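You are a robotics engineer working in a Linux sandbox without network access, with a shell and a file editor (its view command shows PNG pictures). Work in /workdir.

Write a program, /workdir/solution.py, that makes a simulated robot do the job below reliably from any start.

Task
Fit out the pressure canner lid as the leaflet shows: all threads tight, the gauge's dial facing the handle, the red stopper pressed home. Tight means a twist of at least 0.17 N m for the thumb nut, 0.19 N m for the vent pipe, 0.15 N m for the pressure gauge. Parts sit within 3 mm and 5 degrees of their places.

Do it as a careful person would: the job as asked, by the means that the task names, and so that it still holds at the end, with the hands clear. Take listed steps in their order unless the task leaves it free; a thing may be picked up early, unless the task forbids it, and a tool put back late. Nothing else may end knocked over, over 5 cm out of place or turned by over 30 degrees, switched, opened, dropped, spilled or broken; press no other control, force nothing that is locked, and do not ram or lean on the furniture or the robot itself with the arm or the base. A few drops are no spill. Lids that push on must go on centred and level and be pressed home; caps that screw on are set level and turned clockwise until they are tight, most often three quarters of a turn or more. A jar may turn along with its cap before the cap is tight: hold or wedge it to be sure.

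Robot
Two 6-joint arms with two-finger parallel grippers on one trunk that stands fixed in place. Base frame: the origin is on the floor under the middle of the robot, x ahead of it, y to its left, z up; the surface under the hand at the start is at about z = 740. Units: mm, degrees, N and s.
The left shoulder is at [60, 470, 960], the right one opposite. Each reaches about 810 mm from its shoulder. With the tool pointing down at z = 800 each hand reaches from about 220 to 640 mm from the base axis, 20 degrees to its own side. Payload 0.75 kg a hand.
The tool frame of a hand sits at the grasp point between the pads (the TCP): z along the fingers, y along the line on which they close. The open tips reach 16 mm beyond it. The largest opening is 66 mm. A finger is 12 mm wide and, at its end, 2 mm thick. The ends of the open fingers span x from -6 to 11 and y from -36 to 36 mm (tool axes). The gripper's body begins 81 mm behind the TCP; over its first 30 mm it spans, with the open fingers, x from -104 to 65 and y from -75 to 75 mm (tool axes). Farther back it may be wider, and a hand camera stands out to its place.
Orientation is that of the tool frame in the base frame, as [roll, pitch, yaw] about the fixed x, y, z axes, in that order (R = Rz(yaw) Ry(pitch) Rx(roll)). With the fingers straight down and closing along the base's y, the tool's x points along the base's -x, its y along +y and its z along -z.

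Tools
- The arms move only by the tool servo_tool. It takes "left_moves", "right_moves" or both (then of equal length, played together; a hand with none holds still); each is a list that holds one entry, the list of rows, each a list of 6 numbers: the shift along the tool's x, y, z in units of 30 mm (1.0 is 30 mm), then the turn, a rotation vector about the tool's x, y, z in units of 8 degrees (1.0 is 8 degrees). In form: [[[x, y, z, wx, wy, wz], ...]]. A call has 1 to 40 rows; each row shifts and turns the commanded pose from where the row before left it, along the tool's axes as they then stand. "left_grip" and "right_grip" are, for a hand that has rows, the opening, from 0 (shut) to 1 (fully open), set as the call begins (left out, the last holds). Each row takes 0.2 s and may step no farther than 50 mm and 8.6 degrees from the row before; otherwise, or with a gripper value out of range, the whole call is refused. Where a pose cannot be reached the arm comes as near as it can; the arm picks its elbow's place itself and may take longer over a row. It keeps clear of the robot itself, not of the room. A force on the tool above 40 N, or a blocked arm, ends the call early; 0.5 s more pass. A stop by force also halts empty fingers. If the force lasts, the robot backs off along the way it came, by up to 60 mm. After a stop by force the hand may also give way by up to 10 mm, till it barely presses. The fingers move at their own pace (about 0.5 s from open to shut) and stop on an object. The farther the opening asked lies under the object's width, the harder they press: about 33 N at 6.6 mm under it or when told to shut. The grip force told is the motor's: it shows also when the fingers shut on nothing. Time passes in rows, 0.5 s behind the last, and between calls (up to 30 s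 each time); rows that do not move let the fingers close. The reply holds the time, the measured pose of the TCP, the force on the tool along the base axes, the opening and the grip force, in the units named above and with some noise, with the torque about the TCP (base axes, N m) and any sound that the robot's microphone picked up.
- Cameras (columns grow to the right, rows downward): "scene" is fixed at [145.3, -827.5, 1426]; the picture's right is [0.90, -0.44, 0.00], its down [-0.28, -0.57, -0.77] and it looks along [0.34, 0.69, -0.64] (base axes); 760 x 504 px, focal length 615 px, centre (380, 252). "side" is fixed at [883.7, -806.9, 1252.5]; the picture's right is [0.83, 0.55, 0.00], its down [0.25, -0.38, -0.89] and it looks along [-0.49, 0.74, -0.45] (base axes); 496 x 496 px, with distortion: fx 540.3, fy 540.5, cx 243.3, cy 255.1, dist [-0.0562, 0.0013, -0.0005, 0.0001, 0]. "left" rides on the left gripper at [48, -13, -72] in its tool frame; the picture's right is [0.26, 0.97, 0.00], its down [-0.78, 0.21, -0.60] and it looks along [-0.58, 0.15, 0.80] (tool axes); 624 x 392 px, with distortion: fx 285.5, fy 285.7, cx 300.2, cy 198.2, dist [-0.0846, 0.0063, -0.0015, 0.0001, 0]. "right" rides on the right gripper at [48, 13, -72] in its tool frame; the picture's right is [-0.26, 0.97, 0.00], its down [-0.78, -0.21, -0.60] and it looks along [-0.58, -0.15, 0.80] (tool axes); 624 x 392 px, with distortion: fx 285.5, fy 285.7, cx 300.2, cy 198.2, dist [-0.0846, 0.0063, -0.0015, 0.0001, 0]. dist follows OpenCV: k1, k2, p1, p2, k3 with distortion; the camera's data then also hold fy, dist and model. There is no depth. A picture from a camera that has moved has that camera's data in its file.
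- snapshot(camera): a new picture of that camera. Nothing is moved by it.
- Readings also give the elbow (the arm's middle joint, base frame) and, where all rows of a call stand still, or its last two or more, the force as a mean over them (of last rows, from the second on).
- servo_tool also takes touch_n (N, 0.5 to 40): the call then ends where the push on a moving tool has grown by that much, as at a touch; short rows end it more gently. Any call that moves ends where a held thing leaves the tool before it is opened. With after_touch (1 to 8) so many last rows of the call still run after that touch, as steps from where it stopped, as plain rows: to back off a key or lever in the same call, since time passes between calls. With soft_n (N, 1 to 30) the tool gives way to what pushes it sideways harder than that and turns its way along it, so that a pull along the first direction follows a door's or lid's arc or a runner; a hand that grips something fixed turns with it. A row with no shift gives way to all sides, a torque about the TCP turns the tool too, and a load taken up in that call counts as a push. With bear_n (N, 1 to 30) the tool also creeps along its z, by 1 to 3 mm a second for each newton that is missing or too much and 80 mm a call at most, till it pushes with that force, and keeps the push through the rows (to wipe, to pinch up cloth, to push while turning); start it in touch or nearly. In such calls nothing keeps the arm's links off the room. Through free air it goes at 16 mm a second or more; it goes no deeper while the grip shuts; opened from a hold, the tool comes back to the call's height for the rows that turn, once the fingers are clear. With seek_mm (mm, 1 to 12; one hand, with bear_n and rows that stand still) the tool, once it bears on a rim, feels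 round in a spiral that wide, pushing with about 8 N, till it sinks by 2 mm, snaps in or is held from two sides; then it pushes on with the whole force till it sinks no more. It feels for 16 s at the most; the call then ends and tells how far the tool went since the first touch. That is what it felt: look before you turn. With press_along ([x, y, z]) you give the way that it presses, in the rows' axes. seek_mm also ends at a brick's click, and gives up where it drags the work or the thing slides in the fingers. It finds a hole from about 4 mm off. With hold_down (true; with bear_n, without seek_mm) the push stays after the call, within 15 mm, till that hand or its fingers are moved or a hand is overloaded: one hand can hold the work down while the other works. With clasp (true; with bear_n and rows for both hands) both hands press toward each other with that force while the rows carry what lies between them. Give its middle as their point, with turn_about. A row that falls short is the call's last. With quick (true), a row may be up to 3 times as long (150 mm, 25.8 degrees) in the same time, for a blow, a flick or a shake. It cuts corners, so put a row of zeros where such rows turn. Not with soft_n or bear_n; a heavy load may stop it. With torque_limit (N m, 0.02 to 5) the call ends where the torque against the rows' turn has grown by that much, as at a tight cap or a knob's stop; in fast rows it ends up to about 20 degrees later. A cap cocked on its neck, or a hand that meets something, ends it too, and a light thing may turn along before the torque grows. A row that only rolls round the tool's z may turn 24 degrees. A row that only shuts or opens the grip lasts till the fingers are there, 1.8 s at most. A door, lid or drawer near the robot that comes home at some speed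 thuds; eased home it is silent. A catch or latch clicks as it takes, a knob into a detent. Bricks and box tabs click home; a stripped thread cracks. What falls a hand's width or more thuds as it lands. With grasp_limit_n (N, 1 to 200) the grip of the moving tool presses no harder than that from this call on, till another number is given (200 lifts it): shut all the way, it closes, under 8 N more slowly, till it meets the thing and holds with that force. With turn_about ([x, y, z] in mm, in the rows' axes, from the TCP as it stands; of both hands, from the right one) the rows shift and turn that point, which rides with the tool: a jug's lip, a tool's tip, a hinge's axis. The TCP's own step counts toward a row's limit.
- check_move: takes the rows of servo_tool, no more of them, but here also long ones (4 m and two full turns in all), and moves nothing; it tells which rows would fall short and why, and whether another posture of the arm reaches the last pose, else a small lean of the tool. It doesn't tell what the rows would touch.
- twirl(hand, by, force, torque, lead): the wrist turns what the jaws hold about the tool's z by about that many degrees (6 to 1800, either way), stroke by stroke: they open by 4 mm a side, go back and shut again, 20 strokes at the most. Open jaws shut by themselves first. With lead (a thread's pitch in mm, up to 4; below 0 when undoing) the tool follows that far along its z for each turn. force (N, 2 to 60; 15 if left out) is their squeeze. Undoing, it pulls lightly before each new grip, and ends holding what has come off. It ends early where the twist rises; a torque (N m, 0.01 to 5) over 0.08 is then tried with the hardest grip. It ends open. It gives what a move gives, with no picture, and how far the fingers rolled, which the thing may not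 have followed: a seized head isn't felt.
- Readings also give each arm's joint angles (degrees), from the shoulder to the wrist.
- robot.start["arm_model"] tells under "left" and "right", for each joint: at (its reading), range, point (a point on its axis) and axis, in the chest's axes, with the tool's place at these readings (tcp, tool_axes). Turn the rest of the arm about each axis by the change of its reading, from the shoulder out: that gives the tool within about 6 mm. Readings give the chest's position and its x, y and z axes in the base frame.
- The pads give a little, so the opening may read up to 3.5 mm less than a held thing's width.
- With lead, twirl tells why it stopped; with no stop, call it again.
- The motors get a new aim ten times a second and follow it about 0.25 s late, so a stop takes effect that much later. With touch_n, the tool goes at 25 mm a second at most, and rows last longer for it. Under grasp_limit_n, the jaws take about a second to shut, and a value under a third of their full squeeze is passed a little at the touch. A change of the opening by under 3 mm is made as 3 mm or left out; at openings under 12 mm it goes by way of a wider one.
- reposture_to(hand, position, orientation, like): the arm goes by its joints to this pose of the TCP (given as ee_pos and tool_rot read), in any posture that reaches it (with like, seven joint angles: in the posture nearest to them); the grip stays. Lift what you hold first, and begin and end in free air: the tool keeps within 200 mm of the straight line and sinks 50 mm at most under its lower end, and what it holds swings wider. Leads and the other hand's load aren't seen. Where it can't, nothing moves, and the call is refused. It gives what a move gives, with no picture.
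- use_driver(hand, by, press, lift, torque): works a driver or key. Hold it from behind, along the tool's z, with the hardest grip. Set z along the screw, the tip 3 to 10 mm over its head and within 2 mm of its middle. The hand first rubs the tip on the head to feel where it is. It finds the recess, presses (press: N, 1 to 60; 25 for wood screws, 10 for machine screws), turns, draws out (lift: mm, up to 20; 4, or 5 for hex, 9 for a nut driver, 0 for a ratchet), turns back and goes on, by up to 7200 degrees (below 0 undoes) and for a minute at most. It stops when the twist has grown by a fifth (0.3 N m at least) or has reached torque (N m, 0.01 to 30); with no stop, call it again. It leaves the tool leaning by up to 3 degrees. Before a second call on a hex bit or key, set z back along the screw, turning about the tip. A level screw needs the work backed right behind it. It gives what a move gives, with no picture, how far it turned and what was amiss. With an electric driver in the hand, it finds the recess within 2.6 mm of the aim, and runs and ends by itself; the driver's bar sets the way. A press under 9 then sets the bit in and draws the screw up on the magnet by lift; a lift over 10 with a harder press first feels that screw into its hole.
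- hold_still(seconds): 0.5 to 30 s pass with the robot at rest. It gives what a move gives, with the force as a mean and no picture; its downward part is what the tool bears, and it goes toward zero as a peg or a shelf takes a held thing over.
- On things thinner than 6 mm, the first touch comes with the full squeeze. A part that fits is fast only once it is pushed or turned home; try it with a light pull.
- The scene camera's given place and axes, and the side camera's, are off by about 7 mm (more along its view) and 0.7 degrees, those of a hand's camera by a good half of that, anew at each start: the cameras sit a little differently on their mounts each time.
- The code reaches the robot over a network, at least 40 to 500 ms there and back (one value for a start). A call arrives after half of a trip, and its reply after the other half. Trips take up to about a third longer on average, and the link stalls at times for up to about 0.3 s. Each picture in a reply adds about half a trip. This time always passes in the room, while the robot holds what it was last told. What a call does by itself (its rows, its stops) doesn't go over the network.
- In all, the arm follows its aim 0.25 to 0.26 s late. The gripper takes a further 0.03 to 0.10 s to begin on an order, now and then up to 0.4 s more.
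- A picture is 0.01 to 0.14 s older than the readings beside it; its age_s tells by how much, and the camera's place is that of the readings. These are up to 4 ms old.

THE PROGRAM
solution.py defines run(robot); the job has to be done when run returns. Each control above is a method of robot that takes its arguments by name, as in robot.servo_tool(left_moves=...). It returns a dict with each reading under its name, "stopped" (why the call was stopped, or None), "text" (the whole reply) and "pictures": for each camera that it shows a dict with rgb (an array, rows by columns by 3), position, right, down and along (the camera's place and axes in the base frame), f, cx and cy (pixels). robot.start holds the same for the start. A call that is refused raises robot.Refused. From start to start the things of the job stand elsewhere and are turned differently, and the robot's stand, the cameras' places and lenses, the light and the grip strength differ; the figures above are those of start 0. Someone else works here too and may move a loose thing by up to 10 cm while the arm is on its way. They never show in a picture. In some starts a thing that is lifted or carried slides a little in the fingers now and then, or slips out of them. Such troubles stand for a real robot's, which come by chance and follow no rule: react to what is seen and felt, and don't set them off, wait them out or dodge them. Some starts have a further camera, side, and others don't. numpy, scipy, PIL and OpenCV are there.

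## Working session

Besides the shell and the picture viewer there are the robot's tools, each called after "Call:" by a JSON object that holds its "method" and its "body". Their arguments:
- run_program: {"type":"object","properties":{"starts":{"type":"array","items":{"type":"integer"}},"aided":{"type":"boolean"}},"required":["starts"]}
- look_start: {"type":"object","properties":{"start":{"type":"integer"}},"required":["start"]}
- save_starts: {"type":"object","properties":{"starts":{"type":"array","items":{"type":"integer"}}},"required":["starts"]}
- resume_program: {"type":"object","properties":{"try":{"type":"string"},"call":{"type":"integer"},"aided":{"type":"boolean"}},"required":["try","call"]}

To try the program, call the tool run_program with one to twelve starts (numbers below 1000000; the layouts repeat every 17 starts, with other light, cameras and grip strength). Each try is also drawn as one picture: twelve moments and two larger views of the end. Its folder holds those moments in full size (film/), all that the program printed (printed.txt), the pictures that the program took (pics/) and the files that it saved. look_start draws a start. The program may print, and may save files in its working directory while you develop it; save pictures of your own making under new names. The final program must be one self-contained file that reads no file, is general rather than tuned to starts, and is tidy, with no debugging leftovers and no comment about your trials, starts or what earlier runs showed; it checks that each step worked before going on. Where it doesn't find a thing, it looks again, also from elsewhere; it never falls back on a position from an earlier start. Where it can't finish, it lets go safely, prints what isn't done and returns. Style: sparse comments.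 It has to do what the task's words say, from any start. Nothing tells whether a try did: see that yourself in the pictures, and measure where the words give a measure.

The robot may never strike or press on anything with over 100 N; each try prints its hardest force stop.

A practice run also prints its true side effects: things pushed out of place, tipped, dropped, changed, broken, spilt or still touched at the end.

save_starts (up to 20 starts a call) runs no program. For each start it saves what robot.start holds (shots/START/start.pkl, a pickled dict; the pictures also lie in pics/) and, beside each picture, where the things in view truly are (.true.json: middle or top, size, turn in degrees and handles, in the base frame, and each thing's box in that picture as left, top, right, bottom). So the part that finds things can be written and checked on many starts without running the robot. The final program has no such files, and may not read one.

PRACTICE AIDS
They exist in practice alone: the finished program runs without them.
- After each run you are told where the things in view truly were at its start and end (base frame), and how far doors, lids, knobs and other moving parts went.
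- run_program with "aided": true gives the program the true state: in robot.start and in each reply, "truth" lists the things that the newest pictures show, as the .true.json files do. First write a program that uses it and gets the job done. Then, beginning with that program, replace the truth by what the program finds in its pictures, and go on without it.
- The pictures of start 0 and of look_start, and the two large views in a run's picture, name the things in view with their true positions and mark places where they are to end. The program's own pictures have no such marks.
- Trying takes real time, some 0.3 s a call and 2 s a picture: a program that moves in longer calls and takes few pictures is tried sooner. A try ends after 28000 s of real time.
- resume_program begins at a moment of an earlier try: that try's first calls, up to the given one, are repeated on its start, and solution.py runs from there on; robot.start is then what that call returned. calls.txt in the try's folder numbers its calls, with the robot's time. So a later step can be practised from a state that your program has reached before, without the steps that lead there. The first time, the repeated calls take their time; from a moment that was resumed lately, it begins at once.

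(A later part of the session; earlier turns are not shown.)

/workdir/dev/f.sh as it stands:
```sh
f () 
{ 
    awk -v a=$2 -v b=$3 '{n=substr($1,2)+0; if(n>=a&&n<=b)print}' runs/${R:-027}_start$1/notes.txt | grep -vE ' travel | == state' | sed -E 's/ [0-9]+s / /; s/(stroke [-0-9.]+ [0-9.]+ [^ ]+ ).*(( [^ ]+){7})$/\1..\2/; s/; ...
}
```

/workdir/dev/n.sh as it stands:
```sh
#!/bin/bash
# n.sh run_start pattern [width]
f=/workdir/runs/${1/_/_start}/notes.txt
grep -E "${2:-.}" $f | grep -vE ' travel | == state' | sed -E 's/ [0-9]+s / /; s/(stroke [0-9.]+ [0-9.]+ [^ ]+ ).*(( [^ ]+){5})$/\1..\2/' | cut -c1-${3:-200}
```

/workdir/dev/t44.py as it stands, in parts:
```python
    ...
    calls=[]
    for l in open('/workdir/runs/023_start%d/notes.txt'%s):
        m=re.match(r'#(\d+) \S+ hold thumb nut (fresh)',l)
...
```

Call:
{"method": "run_program", "body": {"starts": [2,4,6,8,9,10,12,3], "aided": true}}

```text
start 2: the program ran to its end; ended at 2039 s after 1245 calls; force stops 0; side effects: none; picture: runs/027_start2/film.png
truly, at the start (base frame, mm): canner lid middle [450.0, -7.0, 780.0], turned -90.0 degrees; bridge handle middle [562.0, 345.0, 767.0], turned -120.0 degrees; sealing washer middle [425.0, 310.0, 759.0], turned -90.0 degrees; sealing washer middle [425.0, 250.0, 759.0], turned -90.0 degrees; pressure regulator middle [433.0, -389.0, 773.0], turned -94.0 degrees; weight ring middle [308.0, -299.0, 755.0], turned 176.0 degrees; weight ring middle [497.0, -291.0, 755.0], turned 12.0 degrees; thumb nut middle [294.0, 193.0, 753.0], turned 161.0 degrees; thumb nut middle [346.0, 401.0, 753.0], turned -68.0 degrees; vent pipe middle [490.0, 231.0, 759.0], turned 25.0 degrees; pressure gauge middle [345.0, -231.0, 761.0], turned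 60.0 degrees; safety stopper middle [415.0, 176.0, 759.0], turned -97.0 degrees; canner parts board middle [455.0, -280.0, 749.0], turned -90.0 degrees; canner parts board middle [455.0, 280.0, 751.0], turned -90.0 degrees; canner lid leaflet middle [723.0, 26.0, 873.0], turned -89.0 degrees
truly, at the end (base frame, mm): canner lid middle [419.0, -3.0, 780.0], turned -88.0 degrees; bridge handle middle [419.0, -3.0, 793.0], turned -88.0 degrees; sealing washer middle [347.0, 25.0, 784.0], turned -61.0 degrees; sealing washer middle [495.0, 0.0, 784.0], turned 121.0 degrees; pressure regulator middle [347.0, 25.0, 827.0], turned -46.0 degrees; weight ring middle [347.0, 25.0, 824.0], turned -19.0 degrees; weight ring middle [347.0, 25.0, 814.0], turned 149.0 degrees; thumb nut middle [421.0, -61.0, 818.0], turned 85.0 degrees; thumb nut middle [417.0, 55.0, 818.0], turned -90.0 degrees; vent pipe middle [346.0, 25.0, 808.0], turned 104.0 degrees; pressure gauge middle [495.0, -1.0, 823.0], turned -88.0 degrees; safety stopper middle [355.0, -55.0, 787.0], turned 115.0 degrees; canner parts board middle [455.0, -280.0, 749.0], turned -90.0 degrees; canner parts board middle [455.0, 280.0, 751.0], turned -90.0 degrees
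Setback: a pose is out of reach
Setback: stopped in row 1 (right hand): the arm was blocked (hand on something outside); the commanded pose is now the measured one
done 11
calls 1245 clock 2039 real 4011 cpu 266

start 4: the program ran to its end; ended at 1778 s after 1106 calls; force stops 0; side effects: none; picture: runs/027_start4/film.png
truly, at the start (base frame, mm): canner lid middle [449.0, 50.0, 780.0], turned -86.0 degrees; bridge handle middle [530.0, 371.0, 767.0], turned 168.0 degrees; sealing washer middle [423.0, 365.0, 759.0], turned -89.0 degrees; sealing washer middle [424.0, 305.0, 759.0], turned -89.0 degrees; pressure regulator middle [588.0, -210.0, 773.0], turned 165.0 degrees; weight ring middle [428.0, -333.0, 755.0], turned 11.0 degrees; weight ring middle [330.0, -238.0, 755.0], turned 32.0 degrees; thumb nut middle [457.0, 247.0, 758.0], turned 145.0 degrees; thumb nut middle [306.0, 367.0, 758.0], turned 85.0 degrees; vent pipe middle [366.0, 489.0, 749.0], turned 41.0 degrees; pressure gauge middle [507.0, -226.0, 761.0], turned -52.0 degrees; safety stopper middle [370.0, 228.0, 759.0], turned -140.0 degrees; canner parts board middle [436.0, -232.0, 749.0], turned -95.0 degrees; canner parts board middle [454.0, 336.0, 751.0], turned -89.0 degrees; canner lid leaflet middle [727.0, 5.0, 873.0], turned -89.0 degrees
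truly, at the end (base frame, mm): canner lid middle [423.0, 53.0, 780.0], turned -85.0 degrees; bridge handle middle [423.0, 53.0, 793.0], turned 95.0 degrees; sealing washer middle [349.0, 77.0, 784.0], turned -79.0 degrees; sealing washer middle [498.0, 59.0, 784.0], turned -115.0 degrees; pressure regulator middle [349.0, 78.0, 827.0], turned -116.0 degrees; weight ring middle [350.0, 78.0, 824.0], turned -2.0 degrees; weight ring middle [350.0, 78.0, 814.0], turned 163.0 degrees; thumb nut middle [419.0, 111.0, 818.0], turned -16.0 degrees; thumb nut middle [428.0, -5.0, 818.0], turned -167.0 degrees; vent pipe middle [349.0, 77.0, 808.0], turned -50.0 degrees; pressure gauge middle [499.0, 59.0, 823.0], turned -88.0 degrees; safety stopper middle [361.0, -2.0, 787.0], turned 180.0 degrees; canner parts board middle [453.0, 335.0, 751.0], turned -89.0 degrees; canner parts board middle [436.0, -232.0, 749.0], turned -95.0 degrees
done 11
calls 1106 clock 1778 real 3491 cpu 266

start 6: the program ran to its end; ended at 2126 s after 1225 calls; force stops 0; side effects: none; picture: runs/027_start6/film.png
truly, at the start (base frame, mm): canner lid middle [495.0, -6.0, 780.0], turned -87.0 degrees; bridge handle middle [665.0, 314.0, 763.0], turned -99.0 degrees; sealing washer middle [474.0, 321.0, 759.0], turned -88.0 degrees; sealing washer middle [476.0, 261.0, 759.0], turned -88.0 degrees; pressure regulator middle [487.0, -231.0, 773.0], turned 47.0 degrees; weight ring middle [559.0, -351.0, 755.0], turned -58.0 degrees; weight ring middle [413.0, -370.0, 755.0], turned -69.0 degrees; thumb nut middle [341.0, 364.0, 753.0], turned -48.0 degrees; thumb nut middle [458.0, 408.0, 754.0], turned -37.0 degrees; vent pipe middle [527.0, 365.0, 759.0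], turned 19.0 degrees; pressure gauge middle [631.0, -321.0, 761.0], turned -24.0 degrees; safety stopper middle [365.0, 252.0, 759.0], turned -60.0 degrees; canner parts board middle [505.0, 291.0, 751.0], turned -88.0 degrees; canner parts board middle [505.0, -280.0, 749.0], turned -90.0 degrees
truly, at the end (base frame, mm): canner lid middle [466.0, -8.0, 780.0], turned -88.0 degrees; bridge handle middle [466.0, -8.0, 793.0], turned -88.0 degrees; sealing washer middle [541.0, -5.0, 784.0], turned 124.0 degrees; sealing washer middle [393.0, 19.0, 784.0], turned 88.0 degrees; pressure regulator middle [394.0, 20.0, 827.0], turned 79.0 degrees; weight ring middle [394.0, 20.0, 824.0], turned -23.0 degrees; weight ring middle [394.0, 20.0, 814.0], turned -84.0 degrees; thumb nut middle [464.0, 50.0, 818.0], turned 66.0 degrees; thumb nut middle [468.0, -66.0, 818.0], turned -28.0 degrees; vent pipe middle [393.0, 20.0, 808.0], turned 148.0 degrees; pressure gauge middle [542.0, -6.0, 823.0], turned -87.0 degrees; safety stopper middle [402.0, -60.0, 787.0], turned -103.0 degrees; canner parts board middle [505.0, 292.0, 751.0], turned -89.0 degrees; canner parts board middle [505.0, -280.0, 749.0], turned -90.0 degrees
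done 11
calls 1225 clock 2126 real 4034 cpu 273

start 8: the program ran to its end; ended at 2654 s after 1324 calls; force stops 0; side effects: none; picture: runs/027_start8/film.png
truly, at the start (base frame, mm): canner lid middle [522.0, -8.0, 780.0], turned -89.0 degrees; bridge handle middle [619.0, 283.0, 767.0], turned -76.0 degrees; sealing washer middle [480.0, 298.0, 759.0], turned -92.0 degrees; sealing washer middle [477.0, 238.0, 759.0], turned -92.0 degrees; pressure regulator middle [643.0, -306.0, 773.0], turned -55.0 degrees; weight ring middle [411.0, -282.0, 755.0], turned 87.0 degrees; weight ring middle [403.0, -363.0, 755.0], turned -177.0 degrees; thumb nut middle [345.0, 263.0, 753.0], turned -136.0 degrees; thumb nut middle [474.0, 361.0, 758.0], turned 73.0 degrees; vent pipe middle [408.0, 329.0, 759.0], turned -168.0 degrees; pressure gauge middle [495.0, -317.0, 761.0], turned 154.0 degrees; safety stopper middle [452.0, 183.0, 759.0], turned -175.0 degrees; canner parts board middle [506.0, -282.0, 749.0], turned -91.0 degrees; canner parts board middle [509.0, 266.0, 751.0], turned -92.0 degrees; canner lid leaflet middle [778.0, 27.0, 873.0], turned -89.0 degrees
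truly, at the end (base frame, mm): canner lid middle [517.0, -5.0, 780.0], turned -92.0 degrees; bridge handle middle [517.0, -5.0, 793.0], turned -92.0 degrees; sealing washer middle [592.0, -8.0, 784.0], turned 117.0 degrees; sealing washer middle [446.0, 27.0, 784.0], turned 62.0 degrees; pressure regulator middle [447.0, 28.0, 827.0], turned -30.0 degrees; weight ring middle [446.0, 29.0, 824.0], turned -52.0 degrees; weight ring middle [447.0, 28.0, 814.0], turned 137.0 degrees; thumb nut middle [520.0, 53.0, 818.0], turned -87.0 degrees; thumb nut middle [515.0, -63.0, 818.0], turned 100.0 degrees; vent pipe middle [447.0, 28.0, 808.0], turned -119.0 degrees; pressure gauge middle [593.0, -8.0, 823.0], turned -93.0 degrees; safety stopper middle [449.0, -52.0, 787.0], turned -110.0 degrees; canner parts board middle [506.0, -282.0, 749.0], turned -91.0 degrees; canner parts board middle [509.0, 266.0, 751.0], turned -92.0 degrees
Setback: stopped in row 4 (right hand): the held thing left the tool; the commanded pose is now the measured one
done 11
calls 1324 clock 2653 real 5149 cpu 324

start 9: the program ran to its end; ended at 2427 s after 1482 calls; force stops 0; side effects: none; picture: runs/027_start9/film.png
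truly, at the start (base frame, mm): canner lid middle [468.0, -52.0, 780.0], turned -89.0 degrees; bridge handle middle [556.0, 304.0, 767.0], turned -59.0 degrees; sealing washer middle [421.0, 266.0, 759.0], turned -89.0 degrees; sealing washer middle [422.0, 206.0, 759.0], turned -89.0 degrees; pressure regulator middle [381.0, -289.0, 773.0], turned 125.0 degrees; weight ring middle [477.0, -345.0, 755.0], turned 6.0 degrees; weight ring middle [360.0, -405.0, 755.0], turned -107.0 degrees; thumb nut middle [293.0, 161.0, 753.0], turned -163.0 degrees; thumb nut middle [333.0, 115.0, 753.0], turned 8.0 degrees; vent pipe middle [383.0, 239.0, 759.0], turned 80.0 degrees; pressure gauge middle [547.0, -412.0, 761.0], turned -141.0 degrees; safety stopper middle [405.0, 167.0, 759.0], turned -157.0 degrees; canner parts board middle [457.0, -329.0, 749.0], turned -92.0 degrees; canner parts board middle [452.0, 237.0, 751.0], turned -89.0 degrees; canner lid leaflet middle [719.0, 19.0, 873.0], turned -91.0 degrees
truly, at the end (base frame, mm): canner lid middle [469.0, -52.0, 780.0], turned -90.0 degrees; bridge handle middle [469.0, -52.0, 793.0], turned -90.0 degrees; sealing washer middle [398.0, -22.0, 784.0], turned 125.0 degrees; sealing washer middle [545.0, -52.0, 784.0], turned 30.0 degrees; pressure regulator middle [397.0, -23.0, 827.0], turned -24.0 degrees; weight ring middle [397.0, -22.0, 814.0], turned -100.0 degrees; weight ring middle [397.0, -22.0, 824.0], turned -62.0 degrees; thumb nut middle [469.0, 6.0, 818.0], turned -91.0 degrees; thumb nut middle [470.0, -110.0, 818.0], turned 75.0 degrees; vent pipe middle [397.0, -22.0, 808.0], turned -102.0 degrees; pressure gauge middle [545.0, -52.0, 823.0], turned -92.0 degrees; safety stopper middle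 [404.0, -102.0, 787.0], turned -96.0 degrees; canner parts board middle [457.0, -329.0, 749.0], turned -92.0 degrees; canner parts board middle [452.0, 237.0, 751.0], turned -89.0 degrees
Setback: the gauge does not face the handle
done 11
calls 1482 clock 2427 real 4905 cpu 303

start 10: the program ran to its end; ended at 2418 s after 1232 calls; force stops 1, the hardest at 40 N; side effects: none; picture: runs/027_start10/film.png
truly, at the start (base frame, mm): canner lid middle [491.0, 1.0, 780.0], turned 86.0 degrees; bridge handle middle [693.0, 314.0, 762.0], turned 54.0 degrees; sealing washer middle [475.0, 310.0, 759.0], turned -90.0 degrees; sealing washer middle [475.0, 250.0, 759.0], turned -90.0 degrees; pressure regulator middle [494.0, -259.0, 773.0], turned -166.0 degrees; weight ring middle [357.0, -329.0, 755.0], turned -95.0 degrees; weight ring middle [481.0, -385.0, 755.0], turned 28.0 degrees; thumb nut middle [357.0, 271.0, 758.0], turned 37.0 degrees; thumb nut middle [405.0, 177.0, 758.0], turned -1.0 degrees; vent pipe middle [540.0, 381.0, 759.0], turned -5.0 degrees; pressure gauge middle [426.0, -311.0, 761.0], turned -112.0 degrees; safety stopper middle [472.0, 360.0, 759.0], turned 100.0 degrees; canner parts board middle [505.0, -280.0, 749.0], turned -90.0 degrees; canner parts board middle [505.0, 280.0, 751.0], turned -90.0 degrees; canner lid leaflet middle [783.0, -84.0, 873.0], turned -87.0 degrees
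truly, at the end (base frame, mm): canner lid middle [457.0, 4.0, 780.0], turned 27.0 degrees; bridge handle middle [457.0, 4.0, 793.0], turned -154.0 degrees; sealing washer middle [423.0, 72.0, 784.0], turned -124.0 degrees; sealing washer middle [463.0, -73.0, 784.0], turned 25.0 degrees; pressure regulator middle [464.0, -75.0, 827.0], turned -95.0 degrees; weight ring middle [464.0, -75.0, 824.0], turned 50.0 degrees; weight ring middle [464.0, -75.0, 814.0], turned 86.0 degrees; thumb nut middle [509.0, 30.0, 818.0], turned 126.0 degrees; thumb nut middle [406.0, -23.0, 818.0], turned 131.0 degrees; vent pipe middle [463.0, -74.0, 808.0], turned 60.0 degrees; pressure gauge middle [423.0, 72.0, 823.0], turned 28.0 degrees; safety stopper middle [532.0, -32.0, 787.0], turned 180.0 degrees; canner parts board middle [505.0, -280.0, 749.0], turned -90.0 degrees; canner parts board middle [505.0, 280.0, 751.0], turned -90.0 degrees
Setback: the fingers did not close on the handle
Setback: stopped in row 2 (right hand): the force on the tool passed its limit at 40 N (the readings are from after the stop); the commanded pose is now the measured one
Setback: the lid cannot be moved
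Setback: the lid cannot be moved
Setback: the lid cannot be moved
done 11
calls 1232 clock 2418 real 4207 cpu 291

start 12: the program ran to its end; ended at 2703 s after 1722 calls; force stops 0; side effects: none; picture: runs/027_start12/film.png
truly, at the start (base frame, mm): canner lid middle [451.0, -3.0, 780.0], turned -91.0 degrees; bridge handle middle [576.0, 344.0, 767.0], turned 136.0 degrees; sealing washer middle [427.0, 320.0, 759.0], turned -92.0 degrees; sealing washer middle [425.0, 260.0, 759.0], turned -92.0 degrees; pressure regulator middle [308.0, -312.0, 773.0], turned 177.0 degrees; weight ring middle [592.0, -272.0, 755.0], turned 96.0 degrees; weight ring middle [582.0, -384.0, 755.0], turned -92.0 degrees; thumb nut middle [430.0, 195.0, 758.0], turned 134.0 degrees; thumb nut middle [273.0, 337.0, 748.0], turned 98.0 degrees; vent pipe middle [355.0, 209.0, 759.0], turned -161.0 degrees; pressure gauge middle [477.0, -360.0, 761.0], turned -26.0 degrees; safety stopper middle [480.0, 275.0, 759.0], turned 110.0 degrees; canner parts board middle [456.0, 289.0, 751.0], turned -92.0 degrees; canner parts board middle [455.0, -280.0, 749.0], turned -90.0 degrees; canner lid leaflet middle [728.0, 12.0, 873.0], turned -90.0 degrees
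truly, at the end (base frame, mm): canner lid middle [447.0, -19.0, 780.0], turned -89.0 degrees; bridge handle middle [447.0, -19.0, 793.0], turned 91.0 degrees; sealing washer middle [374.0, 9.0, 784.0], turned -87.0 degrees; sealing washer middle [522.0, -17.0, 784.0], turned 164.0 degrees; pressure regulator middle [374.0, 9.0, 827.0], turned -32.0 degrees; weight ring middle [375.0, 10.0, 824.0], turned -37.0 degrees; weight ring middle [375.0, 9.0, 814.0], turned 150.0 degrees; thumb nut middle [446.0, 39.0, 818.0], turned -16.0 degrees; thumb nut middle [448.0, -77.0, 818.0], turned -56.0 degrees; vent pipe middle [374.0, 9.0, 808.0], turned -63.0 degrees; pressure gauge middle [523.0, -18.0, 823.0], turned -88.0 degrees; safety stopper middle [382.0, -71.0, 787.0], turned -38.0 degrees; canner parts board middle [456.0, 289.0, 751.0], turned -92.0 degrees; canner parts board middle [455.0, -280.0, 749.0], turned -90.0 degrees
Setback: the gauge does not face the handle
Setback: the gauge does not face the handle
done 11
calls 1722 clock 2703 real 5369 cpu 315

start 3: the program ran to its end; ended at 1995 s after 1262 calls; force stops 0; side effects: none; picture: runs/027_start3/film.png
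truly, at the start (base frame, mm): canner lid middle [516.0, -2.0, 780.0], turned -86.0 degrees; bridge handle middle [679.0, 291.0, 763.0], turned 24.0 degrees; sealing washer middle [475.0, 310.0, 759.0], turned -90.0 degrees; sealing washer middle [475.0, 250.0, 759.0], turned -90.0 degrees; pressure regulator middle [563.0, -233.0, 773.0], turned -133.0 degrees; weight ring middle [409.0, -313.0, 755.0], turned -6.0 degrees; weight ring middle [479.0, -366.0, 755.0], turned 175.0 degrees; thumb nut middle [421.0, 193.0, 758.0], turned 143.0 degrees; thumb nut middle [360.0, 252.0, 758.0], turned -14.0 degrees; vent pipe middle [417.0, 378.0, 759.0], turned -16.0 degrees; pressure gauge middle [543.0, -387.0, 761.0], turned 169.0 degrees; safety stopper middle [518.0, 263.0, 759.0], turned -130.0 degrees; canner parts board middle [505.0, 280.0, 751.0], turned -90.0 degrees; canner parts board middle [505.0, -280.0, 749.0], turned -90.0 degrees
truly, at the end (base frame, mm): canner lid middle [487.0, -3.0, 780.0], turned -86.0 degrees; bridge handle middle [486.0, -3.0, 793.0], turned -86.0 degrees; sealing washer middle [413.0, 23.0, 784.0], turned 3.0 degrees; sealing washer middle [562.0, 2.0, 784.0], turned -176.0 degrees; pressure regulator middle [414.0, 22.0, 827.0], turned -128.0 degrees; weight ring middle [414.0, 22.0, 814.0], turned 42.0 degrees; weight ring middle [414.0, 22.0, 824.0], turned 131.0 degrees; thumb nut middle [491.0, -61.0, 818.0], turned -81.0 degrees; thumb nut middle [484.0, 55.0, 818.0], turned 95.0 degrees; vent pipe middle [414.0, 22.0, 808.0], turned -170.0 degrees; pressure gauge middle [563.0, 2.0, 823.0], turned -88.0 degrees; safety stopper middle [424.0, -57.0, 787.0], turned 114.0 degrees; canner parts board middle [505.0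, 280.0, 751.0], turned -90.0 degrees; canner parts board middle [505.0, -280.0, 749.0], turned -90.0 degrees
done 11
calls 1262 clock 1995 real 3900 cpu 282
```

```bash
cd /workdir; sed -i 's/runs\/023_start/runs\/${R:-027}_start/' dev/f.sh; cat dev/t40.py; python3 dev/t40.py 027; for s in 2 4 6 8 9 10 12 3; do echo == $s; dev/n.sh 027_$s 'TROUBLE|thread|!!|TIGHT|REFUSED' 130 | sed -E 's/; the commanded.*//' ; done
```

```text
import sys,re,glob
for d in sorted(glob.glob('/workdir/runs/%s_start*'%sys.argv[1])):
    ins=None
    for l in open(d+'/notes.txt'):
        p=l.split()
        if len(p)<3: continue
        if p[2]=='insert': ins=l; on=None; first=None
        elif p[2]=='on': on=l
        elif p[2]=='stroke':
            if first is None: first=p[3]
            if float(re.match(r'[-0-9.]+',p[-1].split(':')[1]).group())>0.25:
                b=re.findall(r'\[(.*?)\]',ins); print(d[-7:].split('t')[-1],ins.split()[0],re.search(r'insert (.*?) \[',ins).group(1)[-12:],'z',[x.split()[2] for x in b[1:-1]],'xy',b[-2].split()[:2],'F',b[-1],'on',on.split('on ')[1].strip(),'| end',*p[-2:])
10 #237  thumb nut 0 z ['-0.3', '-2.8', '-4.5', '-6.0'] xy ['-0.7', '0.0'] F 2.8 -3.6 8.8 on [-0.0 0.2 -0.7] 0.52 14.69 | end -34:0.10 -41:0.36
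10 #408  thumb nut 0 z ['-0.6', '-2.4', '-2.7', '-2.8'] xy ['0.5', '-0.3'] F 8.7 -9.2 12.5 on [-0.7 1.4 1.2] 0.30 -30.96 | end -41:0.28 -43:0.37
10 #686 vent pipe 0 z ['-0.2', '-0.5', '-2.1', '-2.1'] xy ['0.6', '0.3'] F -2.6 -3.1 12.0 on [0.3 0.3 0.2] 0.44 134.89 | end -17:0.25 -19:0.35
10 #820 gauge 0 z ['2.4', '-0.4', '-2.0', '-2.0'] xy ['-0.4', '0.1'] F 0.6 -1.5 11.9 on [-0.3 -0.0 1.5] 0.39 -2.25 | end 5:0.32 3:0.34
12 #189  thumb nut 0 z ['1.2', '-2.0', '-5.1', '-5.2'] xy ['0.4', '-0.0'] F 4.7 -4.2 10.1 on [0.4 -0.1 -0.8] 0.27 -150.27 | end -7:0.31 -9:0.36
12 #369  thumb nut 0 z ['1.3', '-1.0', '-3.3', '-3.4'] xy ['0.8', '-0.7'] F 6.4 6.8 11.8 on [0.8 -0.7 0.8] 0.12 -135.12 | end -9:0.31 -11:0.34
12 #638 vent pipe 0 z ['-2.0', '-2.0', '-2.0', '-2.1'] xy ['-0.6', '-0.4'] F -4.7 -10.4 8.3 on [-0.5 0.3 -0.3] 0.38 89.82 | end 10:0.32 8:0.38
12 #773 gauge 0 z ['0.7', '-1.7', '-2.0', '-4.6'] xy ['-0.4', '-1.6'] F 2.7 -2.3 6.2 on [-0.2 -1.6 -0.6] 0.48 -3.25 | end -5:0.28 -7:0.31
12 #1058 gauge 0 z ['-0.6', '-3.3', '-3.4', '-3.4'] xy ['-0.7', '1.2'] F 16.4 -19.2 -2.3 on [0.2 -0.2 0.7] 0.47 4.22 | end 1:0.29 0:0.54
12 #1338 gauge 0 z ['0.9', '-1.0', '-3.3', '-3.3'] xy ['0.1', '-0.1'] F -16.0 18.0 4.9 on [0.4 -0.1 0.4] 0.48 1.03 | end 1:0.38 1:0.75
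2 #178  thumb nut 0 z ['1.9', '-1.6', '-4.0', '-5.3'] xy ['0.5', '0.2'] F 5.0 -6.3 8.6 on [0.2 -0.0 -0.8] 0.35 89.84 | end -23:0.28 -25:0.34
2 #430  thumb nut 0 z ['2.2', '-1.6', '-4.3', '-4.4'] xy ['-0.0', '0.5'] F 5.3 -6.7 11.8 on [-0.2 0.2 -0.5] 0.49 89.92 | end -27:0.27 -29:0.35
2 #698 vent pipe 0 z ['-1.5', '-1.6', '-1.5', '-1.7'] xy ['-0.1', '-2.0'] F -8.4 -8.2 7.0 on [1.0 0.0 -1.7] 0.32 -90.38 | end -5:0.33 -7:0.35
2 #835 gauge 0 z ['0.6', '0.5', '-1.8', '-1.8'] xy ['0.6', '0.3'] F -1.9 2.6 10.8 on [-0.1 0.5 1.9] 0.43 -2.83 | end 9:0.31 7:0.30
2 #835 gauge 0 z ['0.6', '0.5', '-1.8', '-1.8'] xy ['0.6', '0.3'] F -1.9 2.6 10.8 on [-0.1 0.5 1.9] 0.43 -2.83 | end 54.20 3:0.33
3 #190  thumb nut 0 z ['2.1', '-2.2', '-5.3', '-5.4'] xy ['0.9', '0.5'] F 6.4 -5.9 10.6 on [0.7 0.2 -1.1] 0.08 105.01 | end 2:0.23 0:0.32
3 #403  thumb nut 0 z ['-0.0', '-2.4', '-4.9', '-5.0'] xy ['0.2', '-0.1'] F 6.6 -11.2 2.2 on [0.7 -0.1 -0.8] 0.78 135.60 | end -26:0.29 -28:0.35
3 #728 vent pipe 0 z ['-0.9', '-2.1', '-2.2', '-2.2'] xy ['-0.2', '0.1'] F 3.7 4.9 12.7 on [0.6 0.7 -0.5] 0.20 14.96 | end 23.30 -27:0.37
3 #877 gauge 0 z ['3.6', '-2.0', '-2.7', '-5.6'] xy ['0.3', '-0.2'] F 3.2 -2.2 5.6 on [1.9 -0.1 -3.2] 0.95 -2.03 | end 3:0.29 1:0.32
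4 #175  thumb nut 0 z ['0.1', '-1.3', '-4.6', '-4.6'] xy ['0.4', '-0.3'] F 0.9 -0.5 10.7 on [0.7 -0.1 -0.8] 0.22 -165.36 | end -12:0.29 -13:0.39
4 #330  thumb nut 0 z ['-0.1', '-3.3', '-4.8', '-4.9'] xy ['0.2', '-0.2'] F 1.3 0.3 6.7 on [0.4 -0.0 -0.6] 0.25 105.21 | end -28:0.26 -29:0.34
4 #611 vent pipe 1 z ['-2.2', '-2.1', '-3.2', '-3.2'] xy ['0.2', '0.8'] F -6.6 -15.7 4.8 on [0.9 0.4 0.5] 0.78 -59.58 | end 18:0.14 13:0.43
4 #745 gauge 0 z ['-0.5', '-1.5', '-5.7', '-5.6'] xy ['1.4', '0.6'] F -10.4 13.4 1.4 on [1.4 -1.6 -1.1] 0.46 -1.96 | end 2:0.26 0:0.47
6 #262  thumb nut 0 z ['1.7', '-2.1', '-4.9', '-5.0'] xy ['0.1', '0.4'] F 3.0 -5.1 10.6 on [0.5 -0.0 -0.2] 0.10 -105.17 | end 3:0.28 2:0.34
6 #420  thumb nut 0 z ['0.7', '-4.3', '-4.2', '-4.2'] xy ['-0.9', '0.2'] F 15.0 -15.0 0.6 on [-0.6 0.2 0.2] 0.48 120.16 | end -21:0.27 -23:0.39
6 #682 vent pipe 0 z ['1.0', '-2.3', '-4.6', '-4.6'] xy ['0.3', '-0.1'] F -10.8 -13.4 2.9 on [0.4 0.1 -0.3] 0.10 -45.11 | end 6:0.32 4:0.39
6 #814 gauge 0 z ['-1.0', '-1.5', '-2.8', '-2.9'] xy ['-0.1', '-0.1'] F -0.2 -0.1 9.9 on [-0.2 -0.5 0.8] 0.64 -2.37 | end 5:0.38 3:0.39
8 #190  thumb nut 0 z ['1.4', '-1.3', '-2.3', '-4.6'] xy ['0.8', '-0.6'] F 1.8 -3.3 7.2 on [0.5 -0.6 -0.2] 0.52 -134.98 | end -11:0.31 -13:0.35
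8 #423  thumb nut 0 z ['1.0', '-0.8', '-3.3', '-5.4'] xy ['-0.5', '-0.1'] F 4.3 -5.4 7.5 on [-0.3 0.1 -0.6] 0.30 45.15 | end -5:0.30 -7:0.39
8 #683 vent pipe 0 z ['2.3', '0.3', '-2.6', '-2.7'] xy ['0.1', '0.8'] F -5.5 -6.9 6.1 on [-0.1 0.3 -0.3] 0.11 75.33 | end -128:0.28 -129:0.34
8 #896 gauge 0 z ['2.2', '-1.3', '-3.8', '-5.3'] xy ['-0.4', '-0.4'] F 3.1 -4.9 8.6 on [-0.6 0.4 0.3] 0.62 -3.21 | end 10:0.27 9:0.28
8 #896 gauge 0 z ['2.2', '-1.3', '-3.8', '-5.3'] xy ['-0.4', '-0.4'] F 3.1 -4.9 8.6 on [-0.6 0.4 0.3] 0.62 -3.21 | end 5:0.31 3:0.30
9 #189  thumb nut 0 z ['3.2', '-0.7', '-3.4', '-6.0'] xy ['0.6', '0.7'] F -4.6 -4.1 6.1 on [0.2 0.3 -1.7] 0.20 -59.70 | end -24:0.30 -26:0.35
9 #356  thumb nut 0 z ['3.9', '-2.6', '-6.2', '-6.1'] xy ['0.6', '0.4'] F -12.3 18.8 1.6 on [0.7 0.6 -1.7] 0.39 -74.76 | end -17:0.28 -19:0.38
9 #623 vent pipe 0 z ['1.1', '-1.2', '-4.1', '-4.1'] xy ['-0.5', '1.1'] F -5.2 -9.2 4.0 on [-0.6 0.2 -0.8] 0.25 90.60 | end -20:0.26 -21:0.37
9 #819 gauge 4 z ['-0.9', '-1.0', '-1.0', '-1.0'] xy ['1.5', '2.2'] F 1.1 2.8 10.5 on [1.0 1.1 2.8] 0.76 -1.45 | end -32:0.29 -33:0.35
9 #1097 gauge 0 z ['1.0', '-3.0', '-3.0', '-3.1'] xy ['-0.8', '-0.5'] F 4.2 2.2 8.1 on [-0.3 0.3 -0.0] 0.19 -2.32 | end 3:0.26 0:0.30
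== 2
#396 TIGHT WAY left 1060 -6.68 [274.9 192.0 791.7] [68.5 18.8 132.9 -65.8 30.8 94.4]
#397 TROUBLE a pose is out of reach
#410 TIGHT WAY left 1060 -6.40 [277.8 191.0 790.0] [67.2 19.4 130.6 -58.5 31.3 104.3]
#969 thread 2.46 False False
#1001 !! stopped in row 1 (right hand): the arm was blocked (hand on something outside)
#1001 TROUBLE stopped in row 1 (right hand): the arm was blocked (hand on something outside)
#1114 !! None heard: snap
== 4
#875 thread -1.28 False False
#958 !! None heard: snap
== 6
#951 thread 3.14 False False
#1056 !! None heard: snap
== 8
#802 !! stopped in row 4 (right hand): the held thing left the tool
#802 TROUBLE stopped in row 4 (right hand): the held thing left the tool
#845 thread -129.32 False False
#1031 thread 2.78 False False
#1148 !! None heard: snap
== 9
#334 TIGHT WAY left 1060 -8.37 [276.3 158.4 785.3] [70.3 23.8 124.7 -59.2 38.4 91.1]
#952 thread -33.47 False True
#1081 TROUBLE the gauge does not face the handle
#1221 thread 0.03 False False
#1271 !! None heard: snap
== 10
#95 TROUBLE the fingers did not close on the handle
#383 thread -41.50 False False
#554 thread -43.10 False False
#954 thread 3.27 False False
#1010 !! stopped in row 2 (right hand): the force on the tool passed its limit at 40 N (the readings are from after the stop); the
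#1010 TROUBLE stopped in row 2 (right hand): the force on the tool passed its limit at 40 N (the readings are from after the stop)
#1034 !! None heard: snap
#1197 TROUBLE the lid cannot be moved
#1212 TROUBLE the lid cannot be moved
#1224 TROUBLE the lid cannot be moved
== 12
#904 thread -8.01 False True
#1041 TROUBLE the gauge does not face the handle
#1195 thread 0.30 False True
#1321 TROUBLE the gauge does not face the handle
#1465 thread -0.16 False False
#1508 !! None heard: snap
== 3
#1005 thread 1.21 False False
#1092 !! None heard: snap
```

```bash
cd /workdir; ls; wc -l src/*.py; cat dev/mk.sh; cat dev/rec.py; cat dev/e15.py
```

```text
dev
pics
runs
shots
solution.py
src
start0
v
   186 src/a_base.py
   197 src/b_calib.py
   187 src/c_arm.py
   172 src/d_shapes.py
    79 src/e_parts.py
   256 src/f_finder.py
   126 src/g_scene.py
   186 src/h_plan.py
   209 src/i_bench.py
   207 src/j_handling.py
   247 src/k_fitting.py
   151 src/l_staging.py
   157 src/m_job.py
  2360 total
#!/bin/bash
cd /workdir; cat src/*.py dev/rec.py "$@" > solution.py; python3 -c "import ast;ast.parse(open('solution.py').read())"


import pickle, time, traceback
class Rec:
    def __init__(s, robot):
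        s.r=robot; s.start=robot.start; s.Refused=robot.Refused; s.log=[]; s.n=0; s.notes=[]; s.clock=0; s.lines=[]; s.kept=[]
    def __getattr__(s, name):
        def f(**k):
            s.n+=1
            r=getattr(s.r,name)(**k)
            d={a:b for a,b in r.items() if a not in('pictures',)}
            d['pictures']={c:{a:b for a,b in p.items() if a!='rgb'} for c,p in r.get('pictures',{}).items()}
            s.log.append((name,k,d)); s.lastreply=r; s.clock=r.get('clock',s.clock)
            if r.get('stopped') or sounds(r): note('!!',r.get('stopped'),sounds(r))
            return r
        return f
    def save(s):
        pickle.dump(dict(log=s.log,notes=s.notes,kept=s.kept,start={a:b for a,b in s.start.items() if a!='pictures'}),open('log.pkl','wb'))
        open('notes.txt','w').write('\n'.join(s.lines)+'\n')
REC=None
def fmt(x):
    if isinstance(x,(float,np.floating)): return '%.2f'%x
    if isinstance(x,np.ndarray): return '['+' '.join('%.1f'%v for v in x.ravel())+']'
    return str(x)
def note(*a):
    t=' '.join(map(fmt,a))
    if REC is None: print(t)
    else: REC.lines.append('#%d %.0fs %s'%(REC.n,REC.clock,t))
def keep(view,shape,place):
    if REC is not None: REC.kept.append((REC.n,view.project(apply(place,outline(shape,apply(inverse(place),view.eye))[0])).astype(np.float32),place,view.camera))
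def sounds(reply):
    return ''.join(l for l in reply['text'].split('\n') if 'sound' in l.lower() or 'heard' in l.lower())
def stash(b,tag):
    """state for resuming"""
    robots=[a.robot for a in b.arms]; replies=[a.reply for a in b.arms]
    st=dict(arms=[dict(values=a.model.values,off=a.model.camera_offset,grey=a.model.grey,band=a.friction.band.copy(),aim=a.aim.copy(),parked=a.parked) for a in b.arms],
            lid=b.scene.lid,parts=[(p.place,p.on_lid,p.arm and p.arm.hand,p.in_hand,p.hand and p.hand.width) for p in b.scene.parts],home=getattr(b,'home',None))
    if not any(n[1]=='ground' for n in REC.notes): REC.notes.append((REC.n,'ground',b.scene.ground.astype(np.float16),b.scene.table,b.scene.floor.astype(np.float16)))
    REC.notes.append((REC.n,'state',tag,st)); note('== state',tag)
np.set_printoptions(precision=2,suppress=True,linewidth=220)
def run(robot):
    global REC
    r=REC=Rec(robot); t=time.time()
    try: experiment(r)
    except Exception: note(traceback.format_exc()); print(traceback.format_exc()[-700:])
    finally: r.save(); print('calls',r.n,'clock %.0f real %.0f cpu %.0f'%(r.clock,time.time()-t,time.process_time()))
def experiment(r):
    b=Job(r); b.work(); print('done',len(b.done))
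```

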